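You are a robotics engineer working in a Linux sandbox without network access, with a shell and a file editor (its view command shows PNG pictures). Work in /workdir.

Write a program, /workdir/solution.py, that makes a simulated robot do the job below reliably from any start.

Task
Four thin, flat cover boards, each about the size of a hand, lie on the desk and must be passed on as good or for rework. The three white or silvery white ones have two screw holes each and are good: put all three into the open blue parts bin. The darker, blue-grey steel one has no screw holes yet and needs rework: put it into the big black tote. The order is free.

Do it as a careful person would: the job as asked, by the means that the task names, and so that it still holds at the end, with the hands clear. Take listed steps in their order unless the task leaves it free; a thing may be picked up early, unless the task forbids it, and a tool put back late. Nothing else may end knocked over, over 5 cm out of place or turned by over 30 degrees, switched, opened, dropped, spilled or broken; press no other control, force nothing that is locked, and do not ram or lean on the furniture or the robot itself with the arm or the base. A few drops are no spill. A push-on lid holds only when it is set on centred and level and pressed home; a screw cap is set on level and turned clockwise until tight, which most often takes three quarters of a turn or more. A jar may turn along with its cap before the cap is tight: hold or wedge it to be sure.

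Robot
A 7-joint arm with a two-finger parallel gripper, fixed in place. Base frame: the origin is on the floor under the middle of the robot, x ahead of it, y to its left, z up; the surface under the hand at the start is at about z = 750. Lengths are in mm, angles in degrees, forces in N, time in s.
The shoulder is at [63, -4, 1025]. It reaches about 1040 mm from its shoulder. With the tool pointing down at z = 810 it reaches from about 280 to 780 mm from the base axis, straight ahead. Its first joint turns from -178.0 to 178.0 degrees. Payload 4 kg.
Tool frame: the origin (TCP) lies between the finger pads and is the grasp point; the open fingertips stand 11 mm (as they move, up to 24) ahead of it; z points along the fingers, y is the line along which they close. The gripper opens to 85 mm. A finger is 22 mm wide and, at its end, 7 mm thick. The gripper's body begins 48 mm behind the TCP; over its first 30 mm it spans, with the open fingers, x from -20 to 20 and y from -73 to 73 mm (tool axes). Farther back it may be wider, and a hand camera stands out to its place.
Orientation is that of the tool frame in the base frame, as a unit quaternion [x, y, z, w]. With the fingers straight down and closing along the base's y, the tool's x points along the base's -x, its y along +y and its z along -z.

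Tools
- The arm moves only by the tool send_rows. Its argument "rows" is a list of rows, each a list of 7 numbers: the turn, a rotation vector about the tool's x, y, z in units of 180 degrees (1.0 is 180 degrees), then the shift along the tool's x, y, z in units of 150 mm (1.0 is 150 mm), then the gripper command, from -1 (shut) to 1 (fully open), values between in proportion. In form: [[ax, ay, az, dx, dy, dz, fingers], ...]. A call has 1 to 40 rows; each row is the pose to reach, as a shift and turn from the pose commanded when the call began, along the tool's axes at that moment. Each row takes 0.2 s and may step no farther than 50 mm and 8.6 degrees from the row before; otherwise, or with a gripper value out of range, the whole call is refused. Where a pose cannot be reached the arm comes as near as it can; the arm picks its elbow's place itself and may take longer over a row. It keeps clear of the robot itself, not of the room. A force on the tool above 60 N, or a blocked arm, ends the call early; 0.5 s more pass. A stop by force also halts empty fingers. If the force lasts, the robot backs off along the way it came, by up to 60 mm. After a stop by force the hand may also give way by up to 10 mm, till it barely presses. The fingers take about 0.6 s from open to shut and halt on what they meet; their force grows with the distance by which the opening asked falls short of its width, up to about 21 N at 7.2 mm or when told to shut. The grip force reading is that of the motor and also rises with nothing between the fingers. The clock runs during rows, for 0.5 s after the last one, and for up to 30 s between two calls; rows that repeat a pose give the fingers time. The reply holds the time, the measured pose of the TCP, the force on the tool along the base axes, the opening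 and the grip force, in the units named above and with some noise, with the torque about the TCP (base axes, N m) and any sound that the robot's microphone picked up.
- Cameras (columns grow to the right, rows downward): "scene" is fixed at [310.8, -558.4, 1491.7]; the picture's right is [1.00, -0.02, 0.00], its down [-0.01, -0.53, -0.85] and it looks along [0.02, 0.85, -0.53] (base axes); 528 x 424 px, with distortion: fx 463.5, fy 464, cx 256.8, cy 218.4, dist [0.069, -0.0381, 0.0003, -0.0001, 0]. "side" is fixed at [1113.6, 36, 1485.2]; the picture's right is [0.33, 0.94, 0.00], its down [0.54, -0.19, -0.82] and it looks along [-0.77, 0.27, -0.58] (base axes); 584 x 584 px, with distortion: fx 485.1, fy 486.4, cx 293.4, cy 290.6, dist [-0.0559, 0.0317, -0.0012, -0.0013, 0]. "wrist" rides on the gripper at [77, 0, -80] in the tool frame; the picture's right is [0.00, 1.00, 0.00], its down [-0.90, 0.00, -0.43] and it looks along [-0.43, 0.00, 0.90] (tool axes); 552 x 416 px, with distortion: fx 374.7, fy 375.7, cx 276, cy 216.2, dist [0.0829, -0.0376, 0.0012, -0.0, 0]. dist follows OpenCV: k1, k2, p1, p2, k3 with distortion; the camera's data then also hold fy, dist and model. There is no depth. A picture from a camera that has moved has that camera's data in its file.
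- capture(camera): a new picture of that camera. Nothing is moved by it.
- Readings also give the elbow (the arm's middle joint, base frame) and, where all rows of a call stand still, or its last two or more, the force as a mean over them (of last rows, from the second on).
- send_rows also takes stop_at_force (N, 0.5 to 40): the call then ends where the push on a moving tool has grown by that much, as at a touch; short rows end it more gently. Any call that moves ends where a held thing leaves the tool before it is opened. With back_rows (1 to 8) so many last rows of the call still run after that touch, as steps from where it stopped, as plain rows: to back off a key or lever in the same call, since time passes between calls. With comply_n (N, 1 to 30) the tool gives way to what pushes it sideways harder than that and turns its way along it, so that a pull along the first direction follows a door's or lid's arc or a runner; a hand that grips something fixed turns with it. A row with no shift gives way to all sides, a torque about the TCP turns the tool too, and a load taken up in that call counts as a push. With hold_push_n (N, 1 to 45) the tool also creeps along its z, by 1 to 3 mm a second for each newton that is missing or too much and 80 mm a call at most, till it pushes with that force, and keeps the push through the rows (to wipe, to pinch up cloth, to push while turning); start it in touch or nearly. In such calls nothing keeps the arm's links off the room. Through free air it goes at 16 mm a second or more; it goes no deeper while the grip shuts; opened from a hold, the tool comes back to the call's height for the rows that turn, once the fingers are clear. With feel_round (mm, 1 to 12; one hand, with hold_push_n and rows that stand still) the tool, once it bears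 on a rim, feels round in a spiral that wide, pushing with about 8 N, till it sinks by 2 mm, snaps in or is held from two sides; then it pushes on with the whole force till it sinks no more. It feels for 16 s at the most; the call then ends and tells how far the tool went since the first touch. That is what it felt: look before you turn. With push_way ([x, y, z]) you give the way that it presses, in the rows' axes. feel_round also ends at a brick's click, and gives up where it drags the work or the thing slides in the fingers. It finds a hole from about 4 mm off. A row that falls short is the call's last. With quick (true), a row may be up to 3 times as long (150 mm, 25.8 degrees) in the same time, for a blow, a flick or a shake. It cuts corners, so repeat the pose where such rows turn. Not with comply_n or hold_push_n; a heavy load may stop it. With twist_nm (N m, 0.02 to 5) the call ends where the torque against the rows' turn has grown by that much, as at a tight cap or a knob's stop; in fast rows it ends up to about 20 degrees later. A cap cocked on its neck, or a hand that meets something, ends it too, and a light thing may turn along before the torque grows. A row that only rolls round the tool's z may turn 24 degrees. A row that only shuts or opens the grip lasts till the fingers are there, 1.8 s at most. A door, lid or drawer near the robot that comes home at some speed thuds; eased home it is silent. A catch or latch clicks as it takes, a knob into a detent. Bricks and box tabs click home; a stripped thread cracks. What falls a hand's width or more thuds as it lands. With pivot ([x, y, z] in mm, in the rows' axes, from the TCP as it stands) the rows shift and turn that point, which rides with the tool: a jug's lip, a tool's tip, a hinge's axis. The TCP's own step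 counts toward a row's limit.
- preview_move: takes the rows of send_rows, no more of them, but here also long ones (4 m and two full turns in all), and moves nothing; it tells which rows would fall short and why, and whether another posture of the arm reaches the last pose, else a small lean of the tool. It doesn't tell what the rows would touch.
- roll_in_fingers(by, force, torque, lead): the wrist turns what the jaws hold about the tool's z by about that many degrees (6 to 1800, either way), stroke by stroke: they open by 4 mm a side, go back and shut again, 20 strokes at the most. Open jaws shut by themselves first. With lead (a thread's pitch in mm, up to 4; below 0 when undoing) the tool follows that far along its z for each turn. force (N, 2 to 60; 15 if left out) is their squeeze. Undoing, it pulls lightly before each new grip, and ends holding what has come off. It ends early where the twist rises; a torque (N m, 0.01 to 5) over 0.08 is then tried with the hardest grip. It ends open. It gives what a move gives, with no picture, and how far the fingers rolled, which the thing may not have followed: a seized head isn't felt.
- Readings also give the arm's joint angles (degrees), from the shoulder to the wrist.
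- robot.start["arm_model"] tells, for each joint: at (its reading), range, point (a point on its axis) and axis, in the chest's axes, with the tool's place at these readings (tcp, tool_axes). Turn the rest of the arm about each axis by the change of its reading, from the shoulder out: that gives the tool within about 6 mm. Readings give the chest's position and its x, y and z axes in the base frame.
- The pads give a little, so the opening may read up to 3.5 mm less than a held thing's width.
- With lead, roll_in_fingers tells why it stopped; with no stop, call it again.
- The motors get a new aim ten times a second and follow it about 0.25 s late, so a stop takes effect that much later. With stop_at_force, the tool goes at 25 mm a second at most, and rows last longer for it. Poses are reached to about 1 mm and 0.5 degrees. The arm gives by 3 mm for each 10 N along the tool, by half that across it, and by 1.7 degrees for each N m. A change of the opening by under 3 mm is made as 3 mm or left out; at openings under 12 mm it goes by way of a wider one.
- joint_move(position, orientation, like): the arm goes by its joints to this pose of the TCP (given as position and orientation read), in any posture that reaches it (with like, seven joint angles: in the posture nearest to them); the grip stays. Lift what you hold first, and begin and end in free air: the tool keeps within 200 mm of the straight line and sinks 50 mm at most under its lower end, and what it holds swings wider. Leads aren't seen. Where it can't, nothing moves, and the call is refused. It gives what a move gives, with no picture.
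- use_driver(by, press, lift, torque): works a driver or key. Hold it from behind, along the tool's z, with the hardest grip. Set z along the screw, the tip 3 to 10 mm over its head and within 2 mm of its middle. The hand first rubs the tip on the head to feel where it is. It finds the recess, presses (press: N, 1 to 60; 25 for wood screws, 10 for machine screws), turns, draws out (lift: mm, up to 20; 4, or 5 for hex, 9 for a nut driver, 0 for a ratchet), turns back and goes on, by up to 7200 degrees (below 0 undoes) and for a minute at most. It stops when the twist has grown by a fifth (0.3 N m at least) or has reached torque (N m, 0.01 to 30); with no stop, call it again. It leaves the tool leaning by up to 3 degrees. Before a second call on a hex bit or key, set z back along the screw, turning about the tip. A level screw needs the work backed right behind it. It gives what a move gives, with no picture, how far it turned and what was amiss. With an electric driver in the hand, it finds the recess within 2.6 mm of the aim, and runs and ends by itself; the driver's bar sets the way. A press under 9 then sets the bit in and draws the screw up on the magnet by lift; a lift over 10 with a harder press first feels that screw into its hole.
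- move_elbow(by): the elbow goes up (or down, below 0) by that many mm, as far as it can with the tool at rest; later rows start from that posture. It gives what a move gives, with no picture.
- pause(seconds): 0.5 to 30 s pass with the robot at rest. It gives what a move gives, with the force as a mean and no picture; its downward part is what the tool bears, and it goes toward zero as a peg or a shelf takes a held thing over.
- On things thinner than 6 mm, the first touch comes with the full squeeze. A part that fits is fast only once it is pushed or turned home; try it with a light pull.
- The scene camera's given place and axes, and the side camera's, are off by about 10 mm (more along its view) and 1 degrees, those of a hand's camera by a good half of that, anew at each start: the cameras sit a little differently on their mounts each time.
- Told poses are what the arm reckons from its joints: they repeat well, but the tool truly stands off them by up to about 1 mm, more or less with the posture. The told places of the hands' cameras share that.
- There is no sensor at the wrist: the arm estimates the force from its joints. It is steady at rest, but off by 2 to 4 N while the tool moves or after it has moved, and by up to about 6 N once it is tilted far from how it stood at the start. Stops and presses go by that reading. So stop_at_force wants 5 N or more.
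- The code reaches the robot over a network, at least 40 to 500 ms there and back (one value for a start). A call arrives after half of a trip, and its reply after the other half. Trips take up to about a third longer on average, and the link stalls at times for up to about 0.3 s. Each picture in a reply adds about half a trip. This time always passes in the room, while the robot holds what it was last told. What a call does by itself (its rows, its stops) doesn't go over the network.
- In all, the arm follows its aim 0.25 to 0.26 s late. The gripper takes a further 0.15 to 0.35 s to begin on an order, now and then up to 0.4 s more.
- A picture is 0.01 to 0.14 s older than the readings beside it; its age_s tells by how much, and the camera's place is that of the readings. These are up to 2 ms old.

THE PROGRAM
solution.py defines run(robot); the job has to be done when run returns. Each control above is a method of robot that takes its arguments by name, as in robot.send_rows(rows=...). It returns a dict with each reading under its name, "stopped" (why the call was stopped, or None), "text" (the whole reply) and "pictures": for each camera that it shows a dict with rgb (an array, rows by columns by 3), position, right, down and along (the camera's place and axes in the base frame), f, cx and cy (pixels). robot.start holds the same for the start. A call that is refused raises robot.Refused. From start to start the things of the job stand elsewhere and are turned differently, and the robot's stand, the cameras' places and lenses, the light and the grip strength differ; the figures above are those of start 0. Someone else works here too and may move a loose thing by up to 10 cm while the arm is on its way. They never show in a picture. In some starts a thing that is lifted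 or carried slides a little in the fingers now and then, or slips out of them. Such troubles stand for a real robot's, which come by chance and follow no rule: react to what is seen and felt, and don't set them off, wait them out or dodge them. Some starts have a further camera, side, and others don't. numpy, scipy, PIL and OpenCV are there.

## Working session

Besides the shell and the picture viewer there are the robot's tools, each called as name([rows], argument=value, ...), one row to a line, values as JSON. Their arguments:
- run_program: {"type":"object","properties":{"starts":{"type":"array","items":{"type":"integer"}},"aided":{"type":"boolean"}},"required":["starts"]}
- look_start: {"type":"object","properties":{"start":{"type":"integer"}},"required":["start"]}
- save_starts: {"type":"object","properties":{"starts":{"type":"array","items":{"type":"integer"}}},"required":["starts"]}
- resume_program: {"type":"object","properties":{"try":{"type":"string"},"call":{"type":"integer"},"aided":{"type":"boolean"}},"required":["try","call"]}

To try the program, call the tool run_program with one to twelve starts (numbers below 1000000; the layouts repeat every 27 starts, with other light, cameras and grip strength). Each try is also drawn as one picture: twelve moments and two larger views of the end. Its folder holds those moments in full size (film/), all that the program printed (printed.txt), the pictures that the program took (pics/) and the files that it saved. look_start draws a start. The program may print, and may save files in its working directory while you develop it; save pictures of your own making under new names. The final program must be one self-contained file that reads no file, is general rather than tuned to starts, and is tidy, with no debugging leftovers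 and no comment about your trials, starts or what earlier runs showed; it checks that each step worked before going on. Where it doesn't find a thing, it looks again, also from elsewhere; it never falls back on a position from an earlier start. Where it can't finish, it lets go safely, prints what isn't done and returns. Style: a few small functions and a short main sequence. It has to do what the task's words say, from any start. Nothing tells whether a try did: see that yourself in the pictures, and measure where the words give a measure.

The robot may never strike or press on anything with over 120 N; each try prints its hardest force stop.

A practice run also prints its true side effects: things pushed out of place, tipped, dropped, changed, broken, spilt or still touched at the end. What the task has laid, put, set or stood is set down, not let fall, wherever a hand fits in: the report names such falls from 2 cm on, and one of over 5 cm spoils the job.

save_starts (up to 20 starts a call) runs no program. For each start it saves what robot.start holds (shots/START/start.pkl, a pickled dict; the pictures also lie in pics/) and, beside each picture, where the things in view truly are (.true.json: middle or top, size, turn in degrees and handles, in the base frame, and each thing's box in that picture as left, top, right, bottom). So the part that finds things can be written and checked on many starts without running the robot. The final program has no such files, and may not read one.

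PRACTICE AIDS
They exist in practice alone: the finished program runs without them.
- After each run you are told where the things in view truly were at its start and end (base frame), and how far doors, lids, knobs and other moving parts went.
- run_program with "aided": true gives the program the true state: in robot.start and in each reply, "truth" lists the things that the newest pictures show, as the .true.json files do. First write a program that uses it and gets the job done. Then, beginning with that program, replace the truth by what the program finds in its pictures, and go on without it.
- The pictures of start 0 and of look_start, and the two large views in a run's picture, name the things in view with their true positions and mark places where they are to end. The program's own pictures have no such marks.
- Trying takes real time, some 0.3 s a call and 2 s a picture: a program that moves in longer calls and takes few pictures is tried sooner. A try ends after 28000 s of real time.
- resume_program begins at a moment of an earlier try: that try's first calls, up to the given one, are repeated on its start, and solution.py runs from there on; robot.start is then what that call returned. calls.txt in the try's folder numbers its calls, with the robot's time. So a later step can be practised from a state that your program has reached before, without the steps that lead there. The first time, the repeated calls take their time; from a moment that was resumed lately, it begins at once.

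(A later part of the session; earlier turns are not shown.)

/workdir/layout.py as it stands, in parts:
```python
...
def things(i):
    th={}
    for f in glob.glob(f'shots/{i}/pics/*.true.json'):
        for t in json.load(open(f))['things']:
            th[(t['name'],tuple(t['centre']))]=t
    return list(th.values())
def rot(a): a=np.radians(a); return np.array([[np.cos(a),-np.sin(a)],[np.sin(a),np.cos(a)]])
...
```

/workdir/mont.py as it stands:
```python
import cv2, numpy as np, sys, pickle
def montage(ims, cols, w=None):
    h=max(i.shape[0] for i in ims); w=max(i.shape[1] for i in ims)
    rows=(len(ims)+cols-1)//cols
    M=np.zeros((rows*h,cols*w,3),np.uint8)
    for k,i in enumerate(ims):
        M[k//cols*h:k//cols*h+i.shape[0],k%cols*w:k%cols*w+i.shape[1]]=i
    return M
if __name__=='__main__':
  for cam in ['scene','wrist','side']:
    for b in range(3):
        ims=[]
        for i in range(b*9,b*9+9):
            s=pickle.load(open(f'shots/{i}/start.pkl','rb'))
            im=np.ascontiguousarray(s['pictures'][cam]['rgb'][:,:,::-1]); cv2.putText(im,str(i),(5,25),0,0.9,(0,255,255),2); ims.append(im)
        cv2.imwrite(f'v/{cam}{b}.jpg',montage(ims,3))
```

View /workdir/v/lay.png

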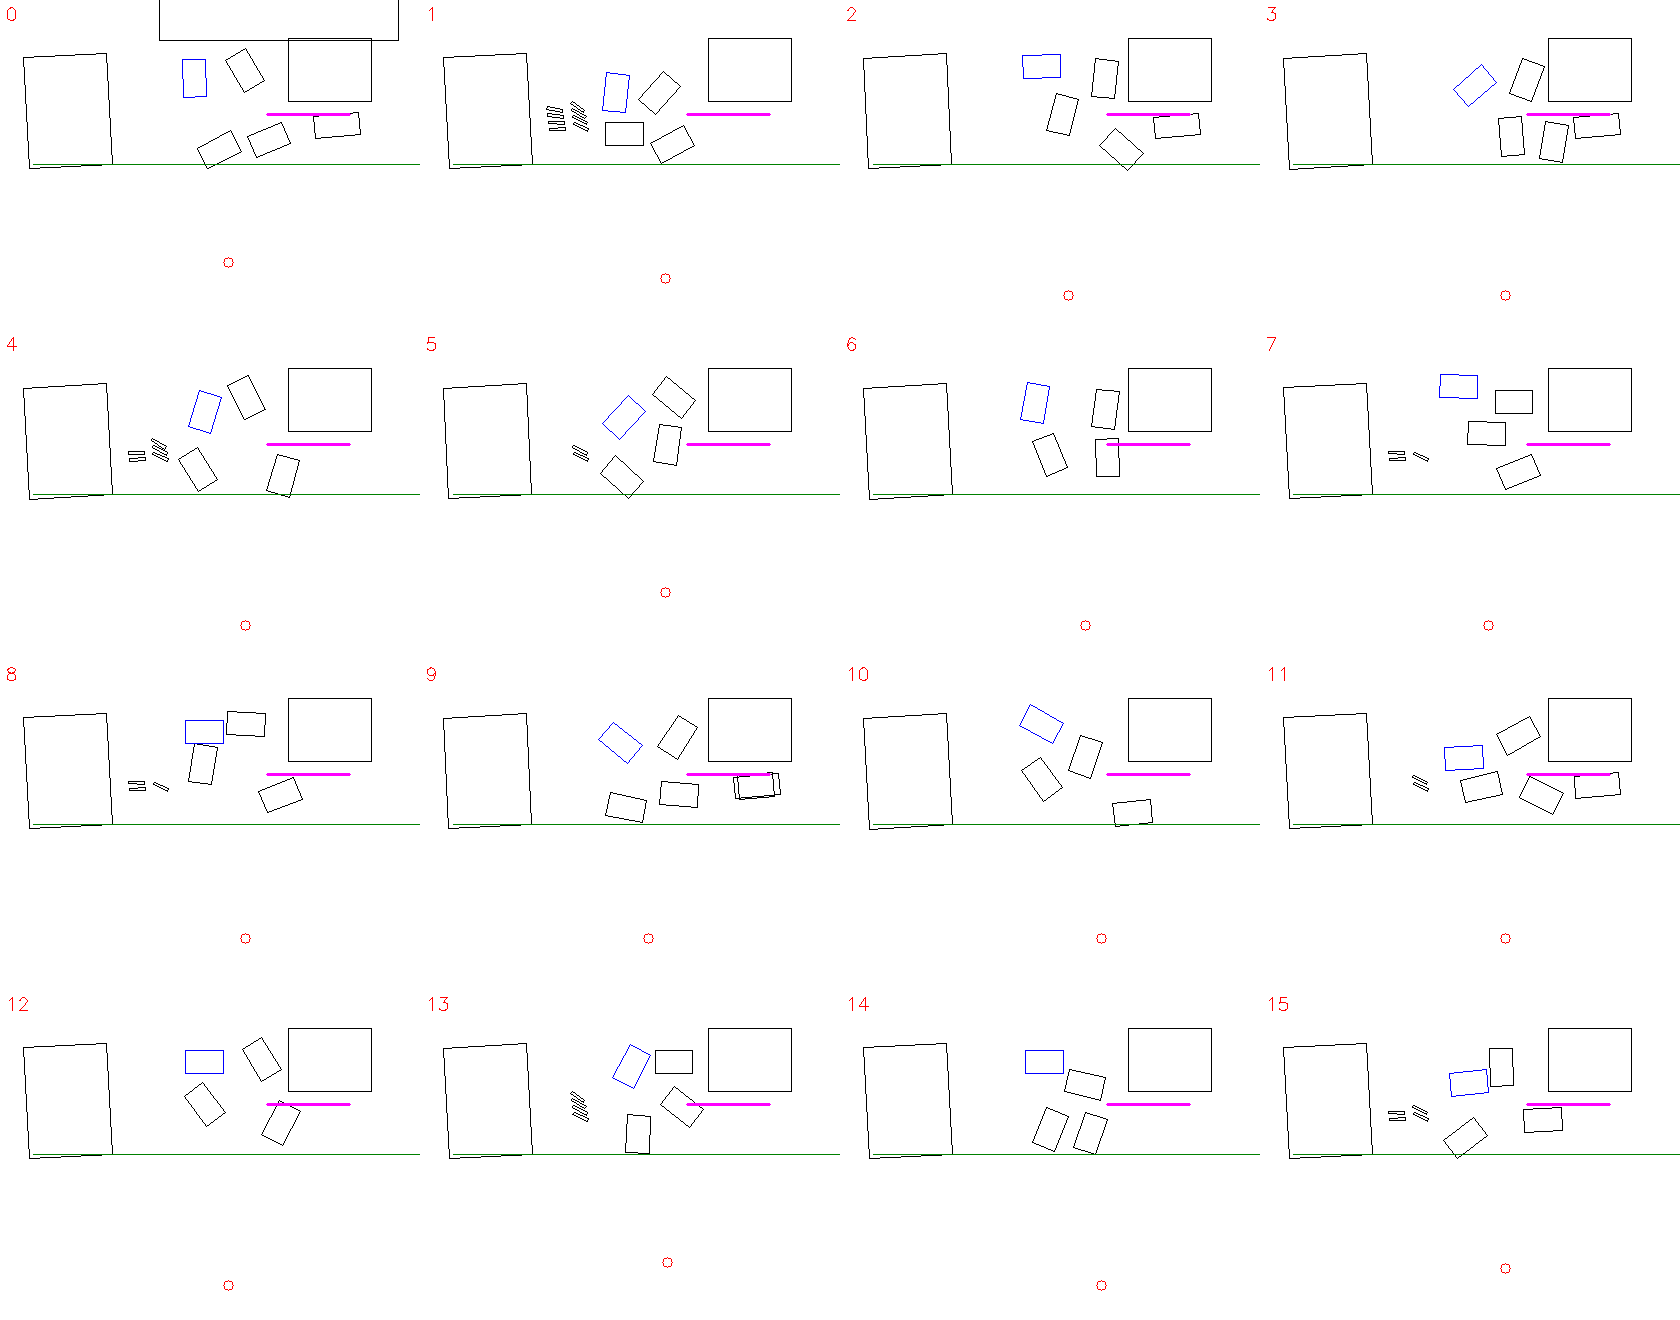

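View /workdir/v/lay2.png

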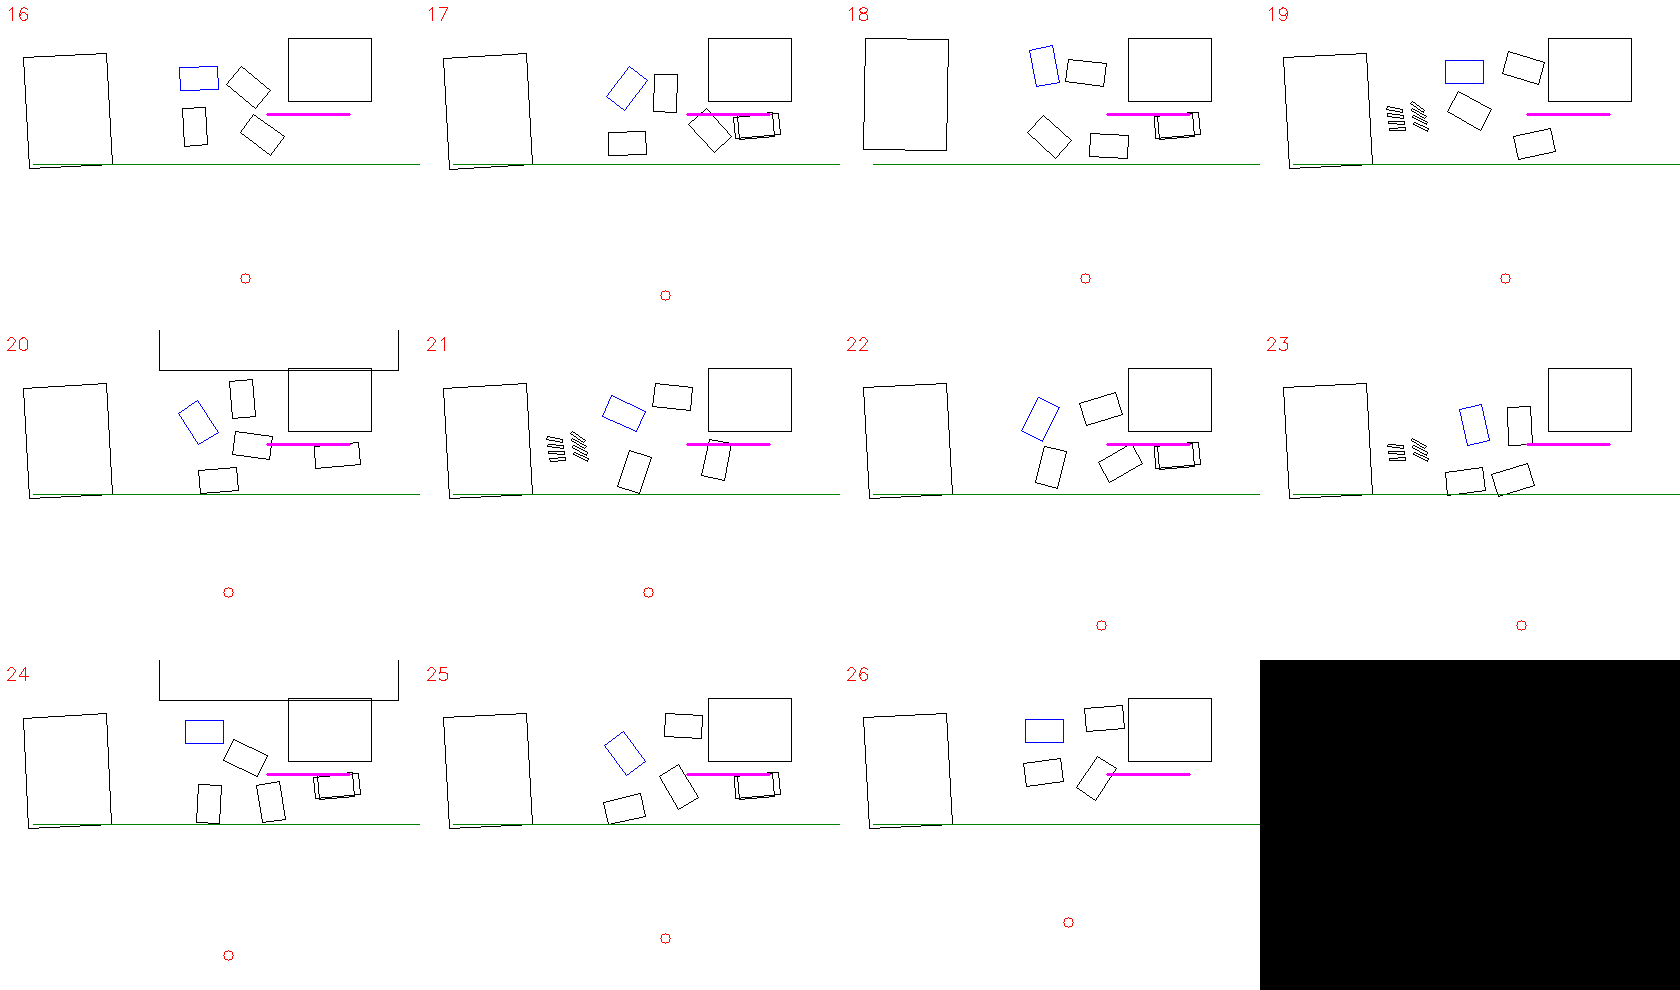

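```bash
cd /workdir; cat > geo.py <<'E'
import numpy as np, cv2, pickle
from scipy.spatial.transform import Rotation as Rot
def proj(c,P):
    P=np.asarray(P,float); d=P-c['position']
    z=d@c['along']; x=d@c['right']/z; y=d@c['down']/z
    k1,k2,p1,p2,k3=c['dist']; r=x*x+y*y; g=1+k1*r+k2*r*r+k3*r**3
    return np.stack([c['f']*(x*g+2*p1*x*y+p2*(r+2*x*x))+c['cx'], c['fy']*(y*g+p1*(r+2*y*y)+2*p2*x*y)+c['cy']],-1)
def ray(c,uv):
    K=np.array([[c['f'],0,c['cx']],[0,c['fy'],c['cy']],[0,0,1]])
    n=cv2.undistortPoints(np.array(uv,float).reshape(-1,1,2),K,np.array(c['dist'],float)).reshape(-1,2)
    return n[:,:1]*c['right']+n[:,1:]*c['down']+c['along']
def load(i): return pickle.load(open(f'shots/{i}/start.pkl','rb'))
def ortho(c,o,a,b,ra,rb,s=1):
    A,B=np.meshgrid(np.arange(*ra,1/s),np.arange(*rb,1/s))
    uv=proj(c,np.array(o)+A[...,None]*np.array(a)+B[...,None]*np.array(b)).astype(np.float32)
    return cv2.remap(c['rgb'],uv[...,0],uv[...,1],cv2.INTER_CUBIC)[:,:,::-1].copy()
def grid(im,ra,rb,s,step=50):
    for a in range(int(np.ceil(ra[0]/step))*step,ra[1],step):
        x=int((a-ra[0])*s); im[::4,x]=(0,255,255); cv2.putText(im,str(a),(x,12),0,.4,(0,0,255))
    for b in range(int(np.ceil(rb[0]/step))*step,rb[1],step):
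        y=int((b-rb[0])*s); im[y,::4]=(0,255,255); cv2.putText(im,str(b),(0,y),0,.4,(0,0,255))
    return im
E
cat > t1.py <<'E'
from geo import *
from mont import montage
L=[]
for i in range(40):
    s=load(i); p=np.array(s['position'])
    for n in ['scene','side']:
        c=s['pictures'][n]; d=p+[0,0,120]-c['position']; r=np.linalg.norm(d); d/=r
        uv=proj(c,[p+[0,0,250],p])
        if (uv>0).all(): L.append((i,n,d,r))
ims=[]
for ax in (1,0):
  for i,n,d,r in sorted(L,key=lambda l:-abs(l[2][ax]))[:4]:
    s=load(i); p=np.array(s['position']); print(i,n,d.round(2),r)
    ra,rb=(-130,130),(-330,40)
    im=ortho(s['pictures'][n],p,[-1,0,0] if ax else [0,1,0],[0,0,-1],ra,rb,1.6)
    im=(255*(im/255)**0.6).astype(np.uint8)
    ims.append(grid(im,ra,rb,1.6))
cv2.imwrite('v/hand.png',montage(ims,4))
E
python3 t1.py
```

```text
1 side [-0.1   0.94 -0.31] 886.7219237167874
27 side [-0.11  0.94 -0.33] 935.574588154253
13 scene [ 0.04  0.92 -0.38] 876.9901709825485
28 side [-0.12  0.88 -0.46] 755.8723900236071
4 scene [-0.95  0.2  -0.24] 1097.9232987781977
5 side [-0.94  0.21 -0.27] 936.9780573738108
0 side [-0.92  0.29 -0.27] 800.9439181365946
34 scene [-0.9   0.15 -0.4 ] 799.8006876716225
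```

View /workdir/v/hand.png

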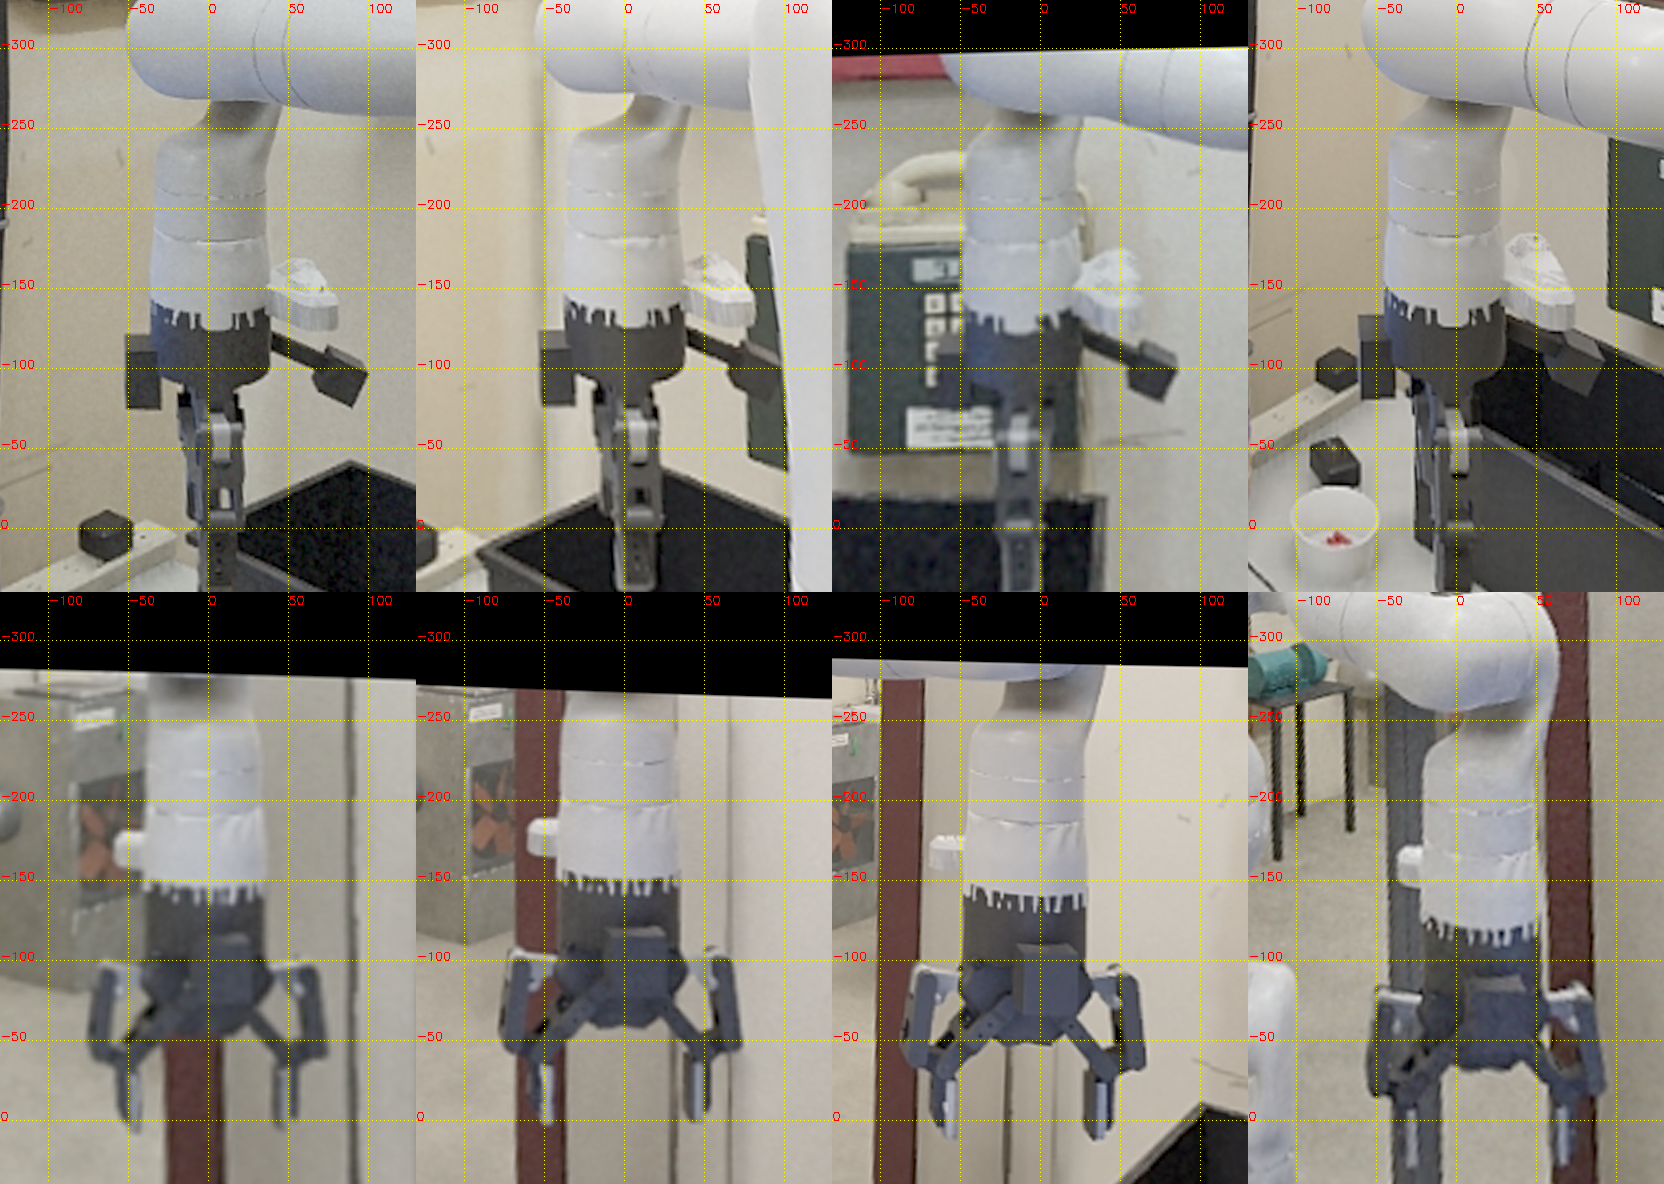

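```bash
cd /workdir; cat > t2.py <<'E'
from geo import *
from mont import montage
from layout import things, rot
def frame(i):
    b=[t for t in things(i) if t['name']=='cover plates bin'][0]
    R=np.eye(3); R[:2,:2]=rot(b['yaw']+180); return np.array([*b['centre'][:2],0]),R
if __name__=='__main__':
  L=[]
  for i in range(40):
    s=load(i); o,R=frame(i); p=o+R@[-172,10,880]
    for n in ['scene','side','wrist']:
        c=s['pictures'][n]; d=p-c['position']; r=np.linalg.norm(d); d=d@R/r
        uv=proj(c,[p+[0,0,100],p-[0,0,100],p+R@[0,130,60],p+R@[0,-90,60]])
        if (uv>0).all() and (uv<c['rgb'].shape[1::-1]).all(): L.append((i,n,d,r))
  ims=[]
  for i,n,d,r in sorted(L,key=lambda l:-abs(l[2][0]))[:4]:
    s=load(i); o,R=frame(i); print(i,n,d.round(2),r)
    ra,rb=(-130,200),(-1020,-720)
    im=ortho(s['pictures'][n],o+R@[-170,-21,0]+R@[0,21,0],R@[-.087,.996,0],[0,0,-1],ra,rb,1.3)
    ims.append(grid(im,ra,rb,1.3))
  for i,n,d,r in sorted(L,key=lambda l:-abs(l[2][2]))[:4]:
    s=load(i); o,R=frame(i); print(i,n,d.round(2),r)
    ra,rb=(-130,200),(-300,0)
    im=ortho(s['pictures'][n],o+[0,0,943],R@[0,1,0],R@[1,0,0],ra,rb,1.3)
    ims.append(grid(im,ra,rb,1.3))
  for i,n,d,r in sorted(L,key=lambda l:-abs(l[2][1]))[:4]:
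    s=load(i); o,R=frame(i); print(i,n,d.round(2),r)
    ra,rb=(-250,300),(-1270,-740)
    im=ortho(s['pictures'][n],o+R@[0,-200 if d[1]>0 else 510,0],R@[1,0,0],[0,0,-1],ra,rb,.75)
    ims.append(grid(im,ra,rb,.75))
  cv2.imwrite('v/drill.png',montage(ims,4))
E
python3 t2.py
```

```text
27 side [ 0.69  0.23 -0.69] 948.9575491348144
0 scene [ 0.68  0.3  -0.67] 918.3035349642995
31 wrist [ 0.65 -0.24 -0.72] 478.16870054368337
1 side [ 0.65  0.32 -0.69] 905.2207620771242
39 side [ 0.06  0.2  -0.98] 966.3391158498426
23 side [ 0.12  0.2  -0.97] 981.4513574337082
33 scene [ 0.03  0.24 -0.97] 955.1191470878347
10 scene [-0.15  0.19 -0.97] 978.2819864442802
21 side [-0.2  -0.73 -0.65] 1363.163161671172
30 side [ 0.19 -0.73 -0.66] 1368.6709653164526
14 side [ 0.26 -0.72 -0.64] 1368.128791200346
3 side [ 0.31 -0.72 -0.62] 1362.7383344149953
```

View /workdir/v/drill.png

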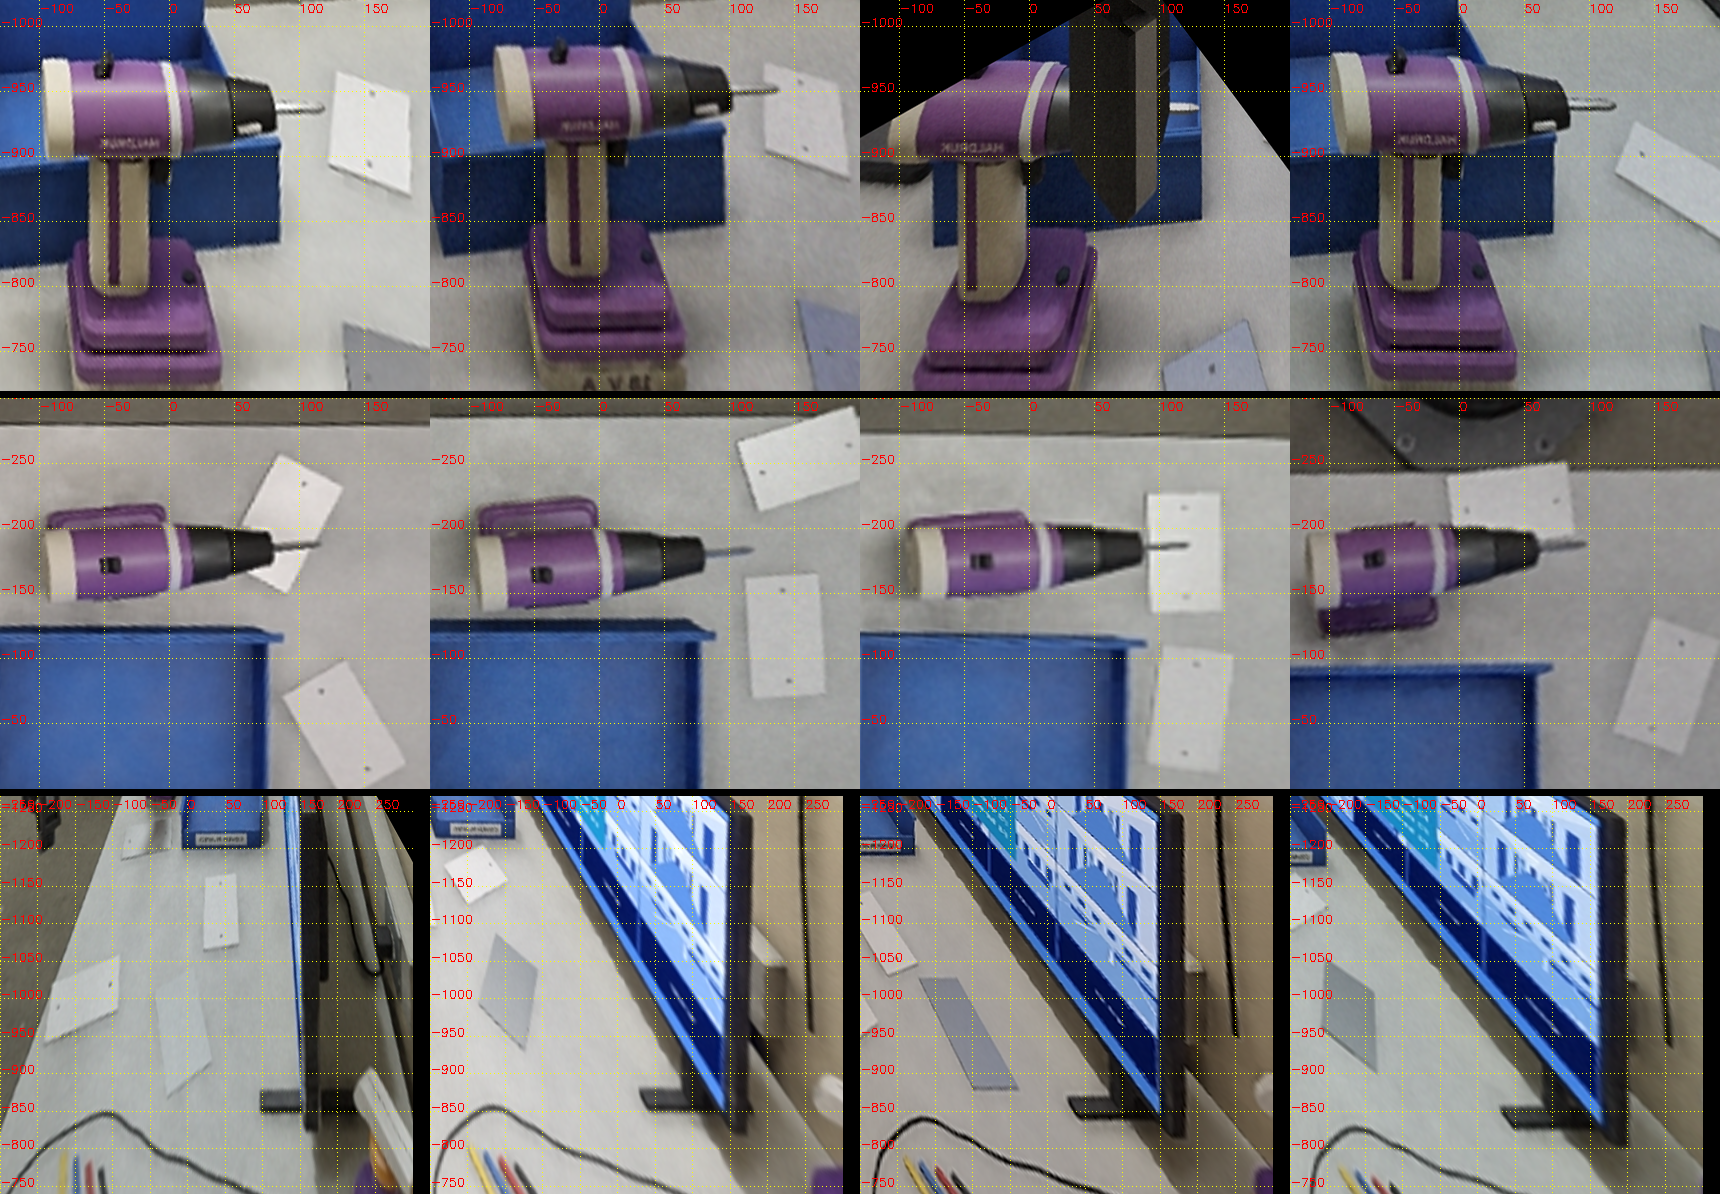

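```bash
cd /workdir; cat > explore_lib.py <<'E'
import numpy as np, pickle, time
from scipy.spatial.transform import Rotation as Rot

def down(yaw, lean=0.0):
    return Rot.from_euler('ZYX', [yaw, lean, 180], degrees=True)

class Arm:
    def __init__(s, robot):
        s.r = robot; s.st = robot.start; s.grip = 1.0; s.log = []
    @property
    def p(s): return np.array(s.st['position'])
    @property
    def R(s): return Rot.from_quat(s.st['orientation'])
    @property
    def yaw(s):
        y = s.R.apply([0, 1, 0]); return np.degrees(np.arctan2(y[1], y[0])) + 90
    def rows(s, poses, grip=None):
        if grip is not None: s.grip = grip
        R0, p0 = s.R, s.p
        return [[*((R0.inv() * R).as_rotvec() / np.pi), *(R0.inv().apply(p - p0) / 150), s.grip] for p, R in poses]
    def send(s, poses, grip=None, **kw):
        t = time.time()
        s.st = s.r.send_rows(rows=s.rows(poses, grip), **kw)
        print('  >', s.st['text'].replace('\n', ' | '), list(s.st.get('pictures') or {}), round(time.time() - t, 1))
        return s.st
    def go(s, p, yaw, lean=0, grip=None, step=40, **kw):
        p = np.array(p, float); p0 = s.p; y0 = s.yaw
        l0 = -np.degrees(np.arcsin(s.R.apply([1, 0, 0])[2]))
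        az = lambda q: np.degrees(np.arctan2(q[1], q[0] - 60))
        w = lambda a: (a + 180) % 360 - 180
        y0 = az(p0) + w(y0 - az(p0)); y1 = az(p) + w(yaw - az(p))
        n = int(max(np.linalg.norm(p - p0) / step, np.hypot(y1 - y0, lean - l0) / 8, 0)) + 1
        P = [(p0 + (p - p0) * t, down(y0 + (y1 - y0) * t, l0 + (lean - l0) * t)) for t in np.arange(1, n + 1) / n]
        for i in range(0, n, 38):
            s.send(P[i:i + 38] + ([P[-1]] if i + 38 >= n and not kw else []), grip, **kw)
        return s.st
    def keep(s, tag):
        s.log.append((tag, {k: v for k, v in s.st.items()}))
    def shot(s, tag, cam='wrist'):
        t = time.time(); r = s.r.capture(camera=cam); s.log.append((tag, dict(r))); print('capture', list(r), list(r['pictures']), round(time.time() - t, 1)); return r
    def dump(s):
        pickle.dump(s.log, open('log.pkl', 'wb'))

def desk_frame(truth):
    b = [t for t in truth if t['name'] == 'cover plates bin'][0]
    a = b['yaw'] + 180; a = (a + 180) % 360 - 180
    R = Rot.from_euler('z', a, degrees=True); o = np.array([*b['centre'][:2], 0])
    return (lambda u, v, z: o + R.apply([u, v, z])), a
E
cat explore_lib.py > solution.py; cat >> solution.py <<'E'

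def run(robot):
    a = Arm(robot); T = robot.start['truth']; print(type(T), T)
    if isinstance(T, dict): T = T['things']
    D, A = desk_frame(T)
    try:
        a.go(D(-200, 280, 1110), A + 135); a.keep('a'); a.shot('a2')
        a.go(D(-120, 280, 1050), A + 90); a.keep('b')
        a.go(D(-40, 60, 1080), A + 90); a.keep('bin')
        a.go(D(-120, 280, 1050), A - 90); a.keep('c')
        a.go(D(-160, 720, 1050), A - 90); a.keep('tote')
        a.go(D(-160, 740, 980), A - 90); a.keep('tote2')
    finally:
        a.dump()
E
```

```text
(no output)
```

run_program(starts=[21], aided=true)

```text
start 21: the program ran to its end; ended at 16 s after 7 calls; force stops 0; side effects: none; picture: runs/003_start21/film.png
truly, at the start (base frame, mm): blank cover plate middle [287.0, 289.0, 752.0], turned -63.0 degrees; cover plates bin middle [689.0, 195.0, 795.0], turned -135.0 degrees; steel blank plate middle [390.0, 436.0, 751.0], turned 110.0 degrees; black storage tote middle [39.0, 668.0, 835.0], turned -132.0 degrees; blank cover plate middle [530.0, 368.0, 752.0], turned -141.0 degrees; blank cover plate middle [490.0, 138.0, 752.0], turned -56.0 degrees; heat shrink sleeve middle [205.0, 436.0, 752.0], turned -69.0 degrees; purple cordless drill chuck middle [519.0, 114.0, 943.0], turned to -0.0 degrees (shut 0.0, open 360.0); heat shrink sleeve middle [217.0, 452.0, 752.0], turned -73.0 degrees; heat shrink sleeve middle [229.0, 468.0, 752.0], turned -77.0 degrees; heat shrink sleeve middle [241.0, 484.0, 752.0], turned -81.0 degrees; heat shrink sleeve middle [150.0, 479.0, 752.0], turned -43.0 degrees; heat shrink sleeve middle [162.0, 496.0, 752.0], turned -47.0 degrees; black test lead middle [230.0, 509.0, 752.0]; heat shrink sleeve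 middle [174.0, 512.0, 752.0], turned -51.0 degrees; heat shrink sleeve middle [186.0, 528.0, 752.0], turned -55.0 degrees
truly, at the end (base frame, mm): blank cover plate middle [287.0, 289.0, 752.0], turned -63.0 degrees; cover plates bin middle [689.0, 195.0, 795.0], turned -135.0 degrees; steel blank plate middle [390.0, 436.0, 751.0], turned 110.0 degrees; black storage tote middle [39.0, 668.0, 835.0], turned -132.0 degrees; blank cover plate middle [530.0, 368.0, 752.0], turned -141.0 degrees; blank cover plate middle [490.0, 138.0, 752.0], turned -56.0 degrees; steel drive cage middle [39.0, 668.0, 774.0], turned -130.0 degrees; telephone zero key middle [-115.0, 793.0, 1007.0], slid to -0.0 (shut 0.0, open 3.0); telephone hash key middle [-95.0, 813.0, 1007.0], slid to -0.0 (shut 0.0, open 3.0); telephone eight key middle [-115.0, 793.0, 1033.0], slid to -0.0 (shut 0.0, open 3.0); telephone nine key middle [-95.0, 813.0, 1033.0], slid to -0.0 (shut 0.0, open 3.0); telephone five key middle [-115.0, 793.0, 1059.0], slid to -0.0 (shut 0.0, open 3.0); telephone six key middle [-95.0, 813.0, 1059.0], slid to -0.0 (shut 0.0, open 3.0); telephone one key middle [-134.0, 773.0, 1085.0], slid to -0.0 (shut 0.0, open 3.0); telephone two key middle [-115.0, 793.0, 1085.0], slid to -0.0 (shut 0.0, open 3.0); telephone three key middle [-95.0, 813.0, 1085.0], slid to -0.0 (shut 0.0, open 3.0)
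truly, parts that move: purple cordless drill chuck turns from 0 (shut) to 360 (open) degrees: -0 at the start, -0 to -0 on the way, -0 at the end; purple cordless drill direction switch turns from -20 (shut) to 20 (open) degrees: 20 at the start, 20 to 20 on the way, 20 at the end; stubby impact driver chuck turns from 0 (shut) to 360 (open) degrees: -0 at the start, -0 to -0 on the way, -0 at the end; telephone four key slides from 0 (shut) to 3 (open) mm: -0 at the start, -0 to -0 on the way, -0 at the end; telephone five key slides from 0 (shut) to 3 (open) mm: -0 at the start, -0 to -0 on the way, -0 at the end; telephone seven key slides from 0 (shut) to 3 (open) mm: -0 at the start, -0 to -0 on the way, -0 at the end; telephone eight key slides from 0 (shut) to 3 (open) mm: -0 at the start, -0 to -0 on the way, -0 at the end; telephone one key slides from 0 (shut) to 3 (open) mm: -0 at the start, -0 to -0 on the way, -0 at the end
e tool's z of: [360.0, -30.0] | chest position: [-0.1, -0.1, 1024.9] | chest axes: [[1.0, 0.0, 0.0], [0.0, 1.0, 0.0], [0.0, 0.0, 1.0]] [] 3.6
capture ['stopped', 'text', 'taken', 'truth', 'pictures'] ['wrist'] 1.2
  > clock: 3.7 | position: [406.5, 308.5, 1049.7] | orientation: [0.384, 0.923, 0.0, 0.0] | force: [0.1, 0.0, -0.2] | moment: [0.05, 0.25, -0.02] | grip_width: 85.1 | gripper_force: 0.0 | joint angles: [52.1, 21.7, 15.8, 79.3, -5.9, 79.9, 98.6] | elbow: [160.8, 119.9, 1415.0] | joints allow a turn about the tool's z of: [320.0, -80.0] | chest position: [-0.1, -0.1, 1024.9] | chest axes: [[1.0, 0.0, 0.0], [0.0, 1.0, 0.0], [0.0, 0.0, 1.0]] [] 2.7
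  > clock: 5.9 | position: [617.8, 209.1, 1080.7] | orientation: [0.384, 0.924, 0.0, 0.0] | force: [-0.7, -0.6, 0.1] | moment: [0.14, 0.04, 0.09] | grip_width: 85.1 | gripper_force: 0.1 | joint angles: [25.8, 43.0, 17.1, 37.1, -11.8, 101.0, 119.5] | elbow: [322.0, 120.1, 1331.0] | joints allow a turn about the tool's z of: [310.0, -60.0] | chest position: [-0.1, -0.1, 1024.9] | chest axes: [[1.0, 0.0, 0.0], [0.0, 1.0, 0.0], [0.0, 0.0, 1.0]] [] 2.8
  > clock: 11.2 | position: [406.0, 307.2, 1049.7] | orientation: [0.925, -0.381, 0.003, -0.002] | force: [0.0, 0.7, -1.3] | moment: [-0.18, 0.11, 0.09] | grip_width: 85.1 | gripper_force: 0.0 | joint angles: [78.0, 28.3, 59.5, 80.9, -24.2, 84.0, -64.1] | elbow: [111.0, 198.1, 1393.0] | joints allow a turn about the tool's z of: [140.0, -260.0] | chest position: [-0.1, -0.1, 1024.9] | chest axes: [[1.0, 0.0, 0.0], [0.0, 1.0, 0.0], [0.0, 0.0, 1.0]] [] 10.3
  > clock: 14.4 | position: [66.7, 590.4, 1050.8] | orientation: [0.925, -0.381, -0.001, 0.003] | force: [-0.5, 1.2, -0.4] | moment: [-0.19, 0.02, 0.02] | grip_width: 85.1 | gripper_force: 0.0 | joint angles: [107.8, 46.4, 54.1, 46.4, -36.7, 100.0, -116.1] | elbow: [-26.9, 296.0, 1310.9] | joints allow a turn about the tool's z of: [60.0, -310.0] | chest position: [-0.1, -0.1, 1024.9] | chest axes: [[1.0, 0.0001, 0.0], [-0.0001, 1.0, 0.0], [0.0, 0.0, 1.0]] [] 6.3
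  > clock: 15.8 | position: [52.0, 605.4, 980.5] | orientation: [0.923, -0.384, 0.0, -0.002] | force: [-0.3, 0.6, -0.2] | moment: [-0.13, 0.14, -0.1] | grip_width: 85.1 | gripper_force: 0.1 | joint angles: [111.3, 50.1, 54.4, 54.3, -38.7, 90.4, -115.2] | elbow: [-50.9, 307.0, 1290.0] | joints allow a turn about the tool's z of: [70.0, -320.0] | chest position: [-0.1, -0.1, 1024.9] | chest axes: [[1.0, 0.0, 0.0], [0.0, 1.0, 0.0], [0.0, 0.0, 1.0]] [] 2.7
```

```bash
cd /workdir; ls -R runs/003_start21 | head -40; cat runs/003_start21/calls.txt | cut -c1-200; python3 -c "
import pickle
L=pickle.load(open('runs/003_start21/log.pkl','rb'))
for t,s in L:
    print(t,list(s))
print(L[1][1]['taken'], L[1][1]['text'])
for t in L[-1][1]['truth']: print(t)
"; cat runs/003_start21/printed.txt | cut -c1-600 | sed -n 2,3p
```

```text
runs/003_start21:
calls.txt
film
film.png
log.pkl
pics
printed.txt
solution.py

runs/003_start21/film:
00_0s.png
01_0s.png
02_6s.png
03_6s.png
04_6s.png
05_6s.png
06_11s.png
07_11s.png
08_11s.png
09_11s.png
10_16s.png
11_16s.png

runs/003_start21/pics:
000_scene.json
000_scene.png
000_side.json
000_side.png
000_wrist.json
000_wrist.png
002_wrist.json
002_wrist.png
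1 1.6 s send_rows
2 1.7 s capture
3 3.7 s send_rows
4 5.9 s send_rows
5 11.2 s send_rows
6 14.4 s send_rows
7 15.8 s send_rows
a ['stopped', 'text', 'clock', 'position', 'orientation', 'force', 'moment', 'grip_width', 'gripper_force', 'joint angles', 'elbow', "joints allow a turn about the tool's z of", 'chest position', 'chest axes', 'truth', 'pictures']
a2 ['stopped', 'text', 'taken', 'truth', 'pictures']
b ['stopped', 'text', 'clock', 'position', 'orientation', 'force', 'moment', 'grip_width', 'gripper_force', 'joint angles', 'elbow', "joints allow a turn about the tool's z of", 'chest position', 'chest axes', 'truth', 'pictures']
bin ['stopped', 'text', 'clock', 'position', 'orientation', 'force', 'moment', 'grip_width', 'gripper_force', 'joint angles', 'elbow', "joints allow a turn about the tool's z of", 'chest position', 'chest axes', 'truth', 'pictures']
c ['stopped', 'text', 'clock', 'position', 'orientation', 'force', 'moment', 'grip_width', 'gripper_force', 'joint angles', 'elbow', "joints allow a turn about the tool's z of", 'chest position', 'chest axes', 'truth', 'pictures']
tote ['stopped', 'text', 'clock', 'position', 'orientation', 'force', 'moment', 'grip_width', 'gripper_force', 'joint angles', 'elbow', "joints allow a turn about the tool's z of", 'chest position', 'chest axes', 'truth', 'pictures']
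tote2 ['stopped', 'text', 'clock', 'position', 'orientation', 'force', 'moment', 'grip_width', 'gripper_force', 'joint angles', 'elbow', "joints allow a turn about the tool's z of", 'chest position', 'chest axes', 'truth', 'pictures']
 taken
{'name': 'blank cover plate', 'centre': [287.0, 289.0, 752.0], 'size': [70.0, 114.0, 5.0], 'yaw': -63.0, 'tilt': 0, 'foot_top_z': [750.0, 755.0]}
{'name': 'cover plates bin', 'centre': [689.0, 195.0, 795.0], 'size': [190.0, 250.0, 90.0], 'yaw': -135.0, 'tilt': 0, 'foot_top_z': [750.0, 840.0]}
{'name': 'steel blank plate', 'centre': [390.0, 436.0, 751.0], 'size': [114.0, 70.0, 3.0], 'yaw': 110.0, 'tilt': 0, 'foot_top_z': [750.0, 753.0]}
{'name': 'black storage tote', 'centre': [39.0, 668.0, 835.0], 'size': [336.0, 252.0, 170.0], 'yaw': -132.0, 'tilt': 0, 'foot_top_z': [750.0, 920.0]}
{'name': 'blank cover plate', 'centre': [530.0, 368.0, 752.0], 'size': [70.0, 114.0, 5.0], 'yaw': -141.0, 'tilt': 0, 'foot_top_z': [750.0, 755.0]}
{'name': 'blank cover plate', 'centre': [490.0, 138.0, 752.0], 'size': [70.0, 114.0, 5.0], 'yaw': -56.0, 'tilt': 0, 'foot_top_z': [750.0, 755.0]}
{'name': 'steel drive cage', 'centre': [39.0, 668.0, 774.0], 'size': [130.0, 190.0, 40.0], 'yaw': -130.0, 'tilt': 0, 'foot_top_z': [754.0, 794.0]}
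{'name': 'telephone star key', 'centre': [-134.0, 773.0, 1007.0], 'handles': [[-132.0, 771.0, 1007.0]], 'moves': 'slides', 'axis': [-0.71, 0.71, 0.0], 'now': -0.0, 'shut_open': [0.0, 3.0]}
{'name': 'telephone zero key', 'centre': [-115.0, 793.0, 1007.0], 'handles': [[-113.0, 791.0, 1007.0]], 'moves': 'slides', 'axis': [-0.71, 0.71, 0.0], 'now': -0.0, 'shut_open': [0.0, 3.0]}
{'name': 'telephone hash key', 'centre': [-95.0, 813.0, 1007.0], 'handles': [[-93.0, 811.0, 1007.0]], 'moves': 'slides', 'axis': [-0.71, 0.71, 0.0], 'now': -0.0, 'shut_open': [0.0, 3.0]}
{'name': 'telephone seven key', 'centre': [-134.0, 773.0, 1033.0], 'handles': [[-132.0, 771.0, 1033.0]], 'moves': 'slides', 'axis': [-0.71, 0.71, 0.0], 'now': -0.0, 'shut_open': [0.0, 3.0]}
{'name': 'telephone eight key', 'centre': [-115.0, 793.0, 1033.0], 'handles': [[-113.0, 791.0, 1033.0]], 'moves': 'slides', 'axis': [-0.71, 0.71, 0.0], 'now': -0.0, 'shut_open': [0.0, 3.0]}
{'name': 'telephone nine key', 'centre': [-95.0, 813.0, 1033.0], 'handles': [[-93.0, 811.0, 1033.0]], 'moves': 'slides', 'axis': [-0.71, 0.71, 0.0], 'now': -0.0, 'shut_open': [0.0, 3.0]}
{'name': 'telephone four key', 'centre': [-134.0, 773.0, 1059.0], 'handles': [[-132.0, 771.0, 1059.0]], 'moves': 'slides', 'axis': [-0.71, 0.71, 0.0], 'now': -0.0, 'shut_open': [0.0, 3.0]}
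{'name': 'telephone five key', 'centre': [-115.0, 793.0, 1059.0], 'handles': [[-113.0, 791.0, 1059.0]], 'moves': 'slides', 'axis': [-0.71, 0.71, 0.0], 'now': -0.0, 'shut_open': [0.0, 3.0]}
{'name': 'telephone six key', 'centre': [-95.0, 813.0, 1059.0], 'handles': [[-93.0, 811.0, 1059.0]], 'moves': 'slides', 'axis': [-0.71, 0.71, 0.0], 'now': -0.0, 'shut_open': [0.0, 3.0]}
  > clock: 1.6 | position: [349.9, 251.5, 1110.2] | orientation: [0.0, 1.0, 0.0, -0.001] | force: [-0.5, 1.1, 0.3] | moment: [-0.16, 0.16, 0.04] | grip_width: 85.1 | gripper_force: 0.1 | joint angles: [47.0, 9.5, 7.8, 84.3, -1.4, 86.4, 140.8] | elbow: [111.9, 48.0, 1440.1] | joints allow a turn about the tool's z of: [360.0, -30.0] | chest position: [-0.1, -0.1, 1024.9] | chest axes: [[1.0, 0.0, 0.0], [0.0, 1.0, 0.0], [0.0, 0.0, 1.0]] [] 3.6
capture ['stopped', 'text', 'taken', 'truth', 'pictures'] ['wrist'] 1.2
```

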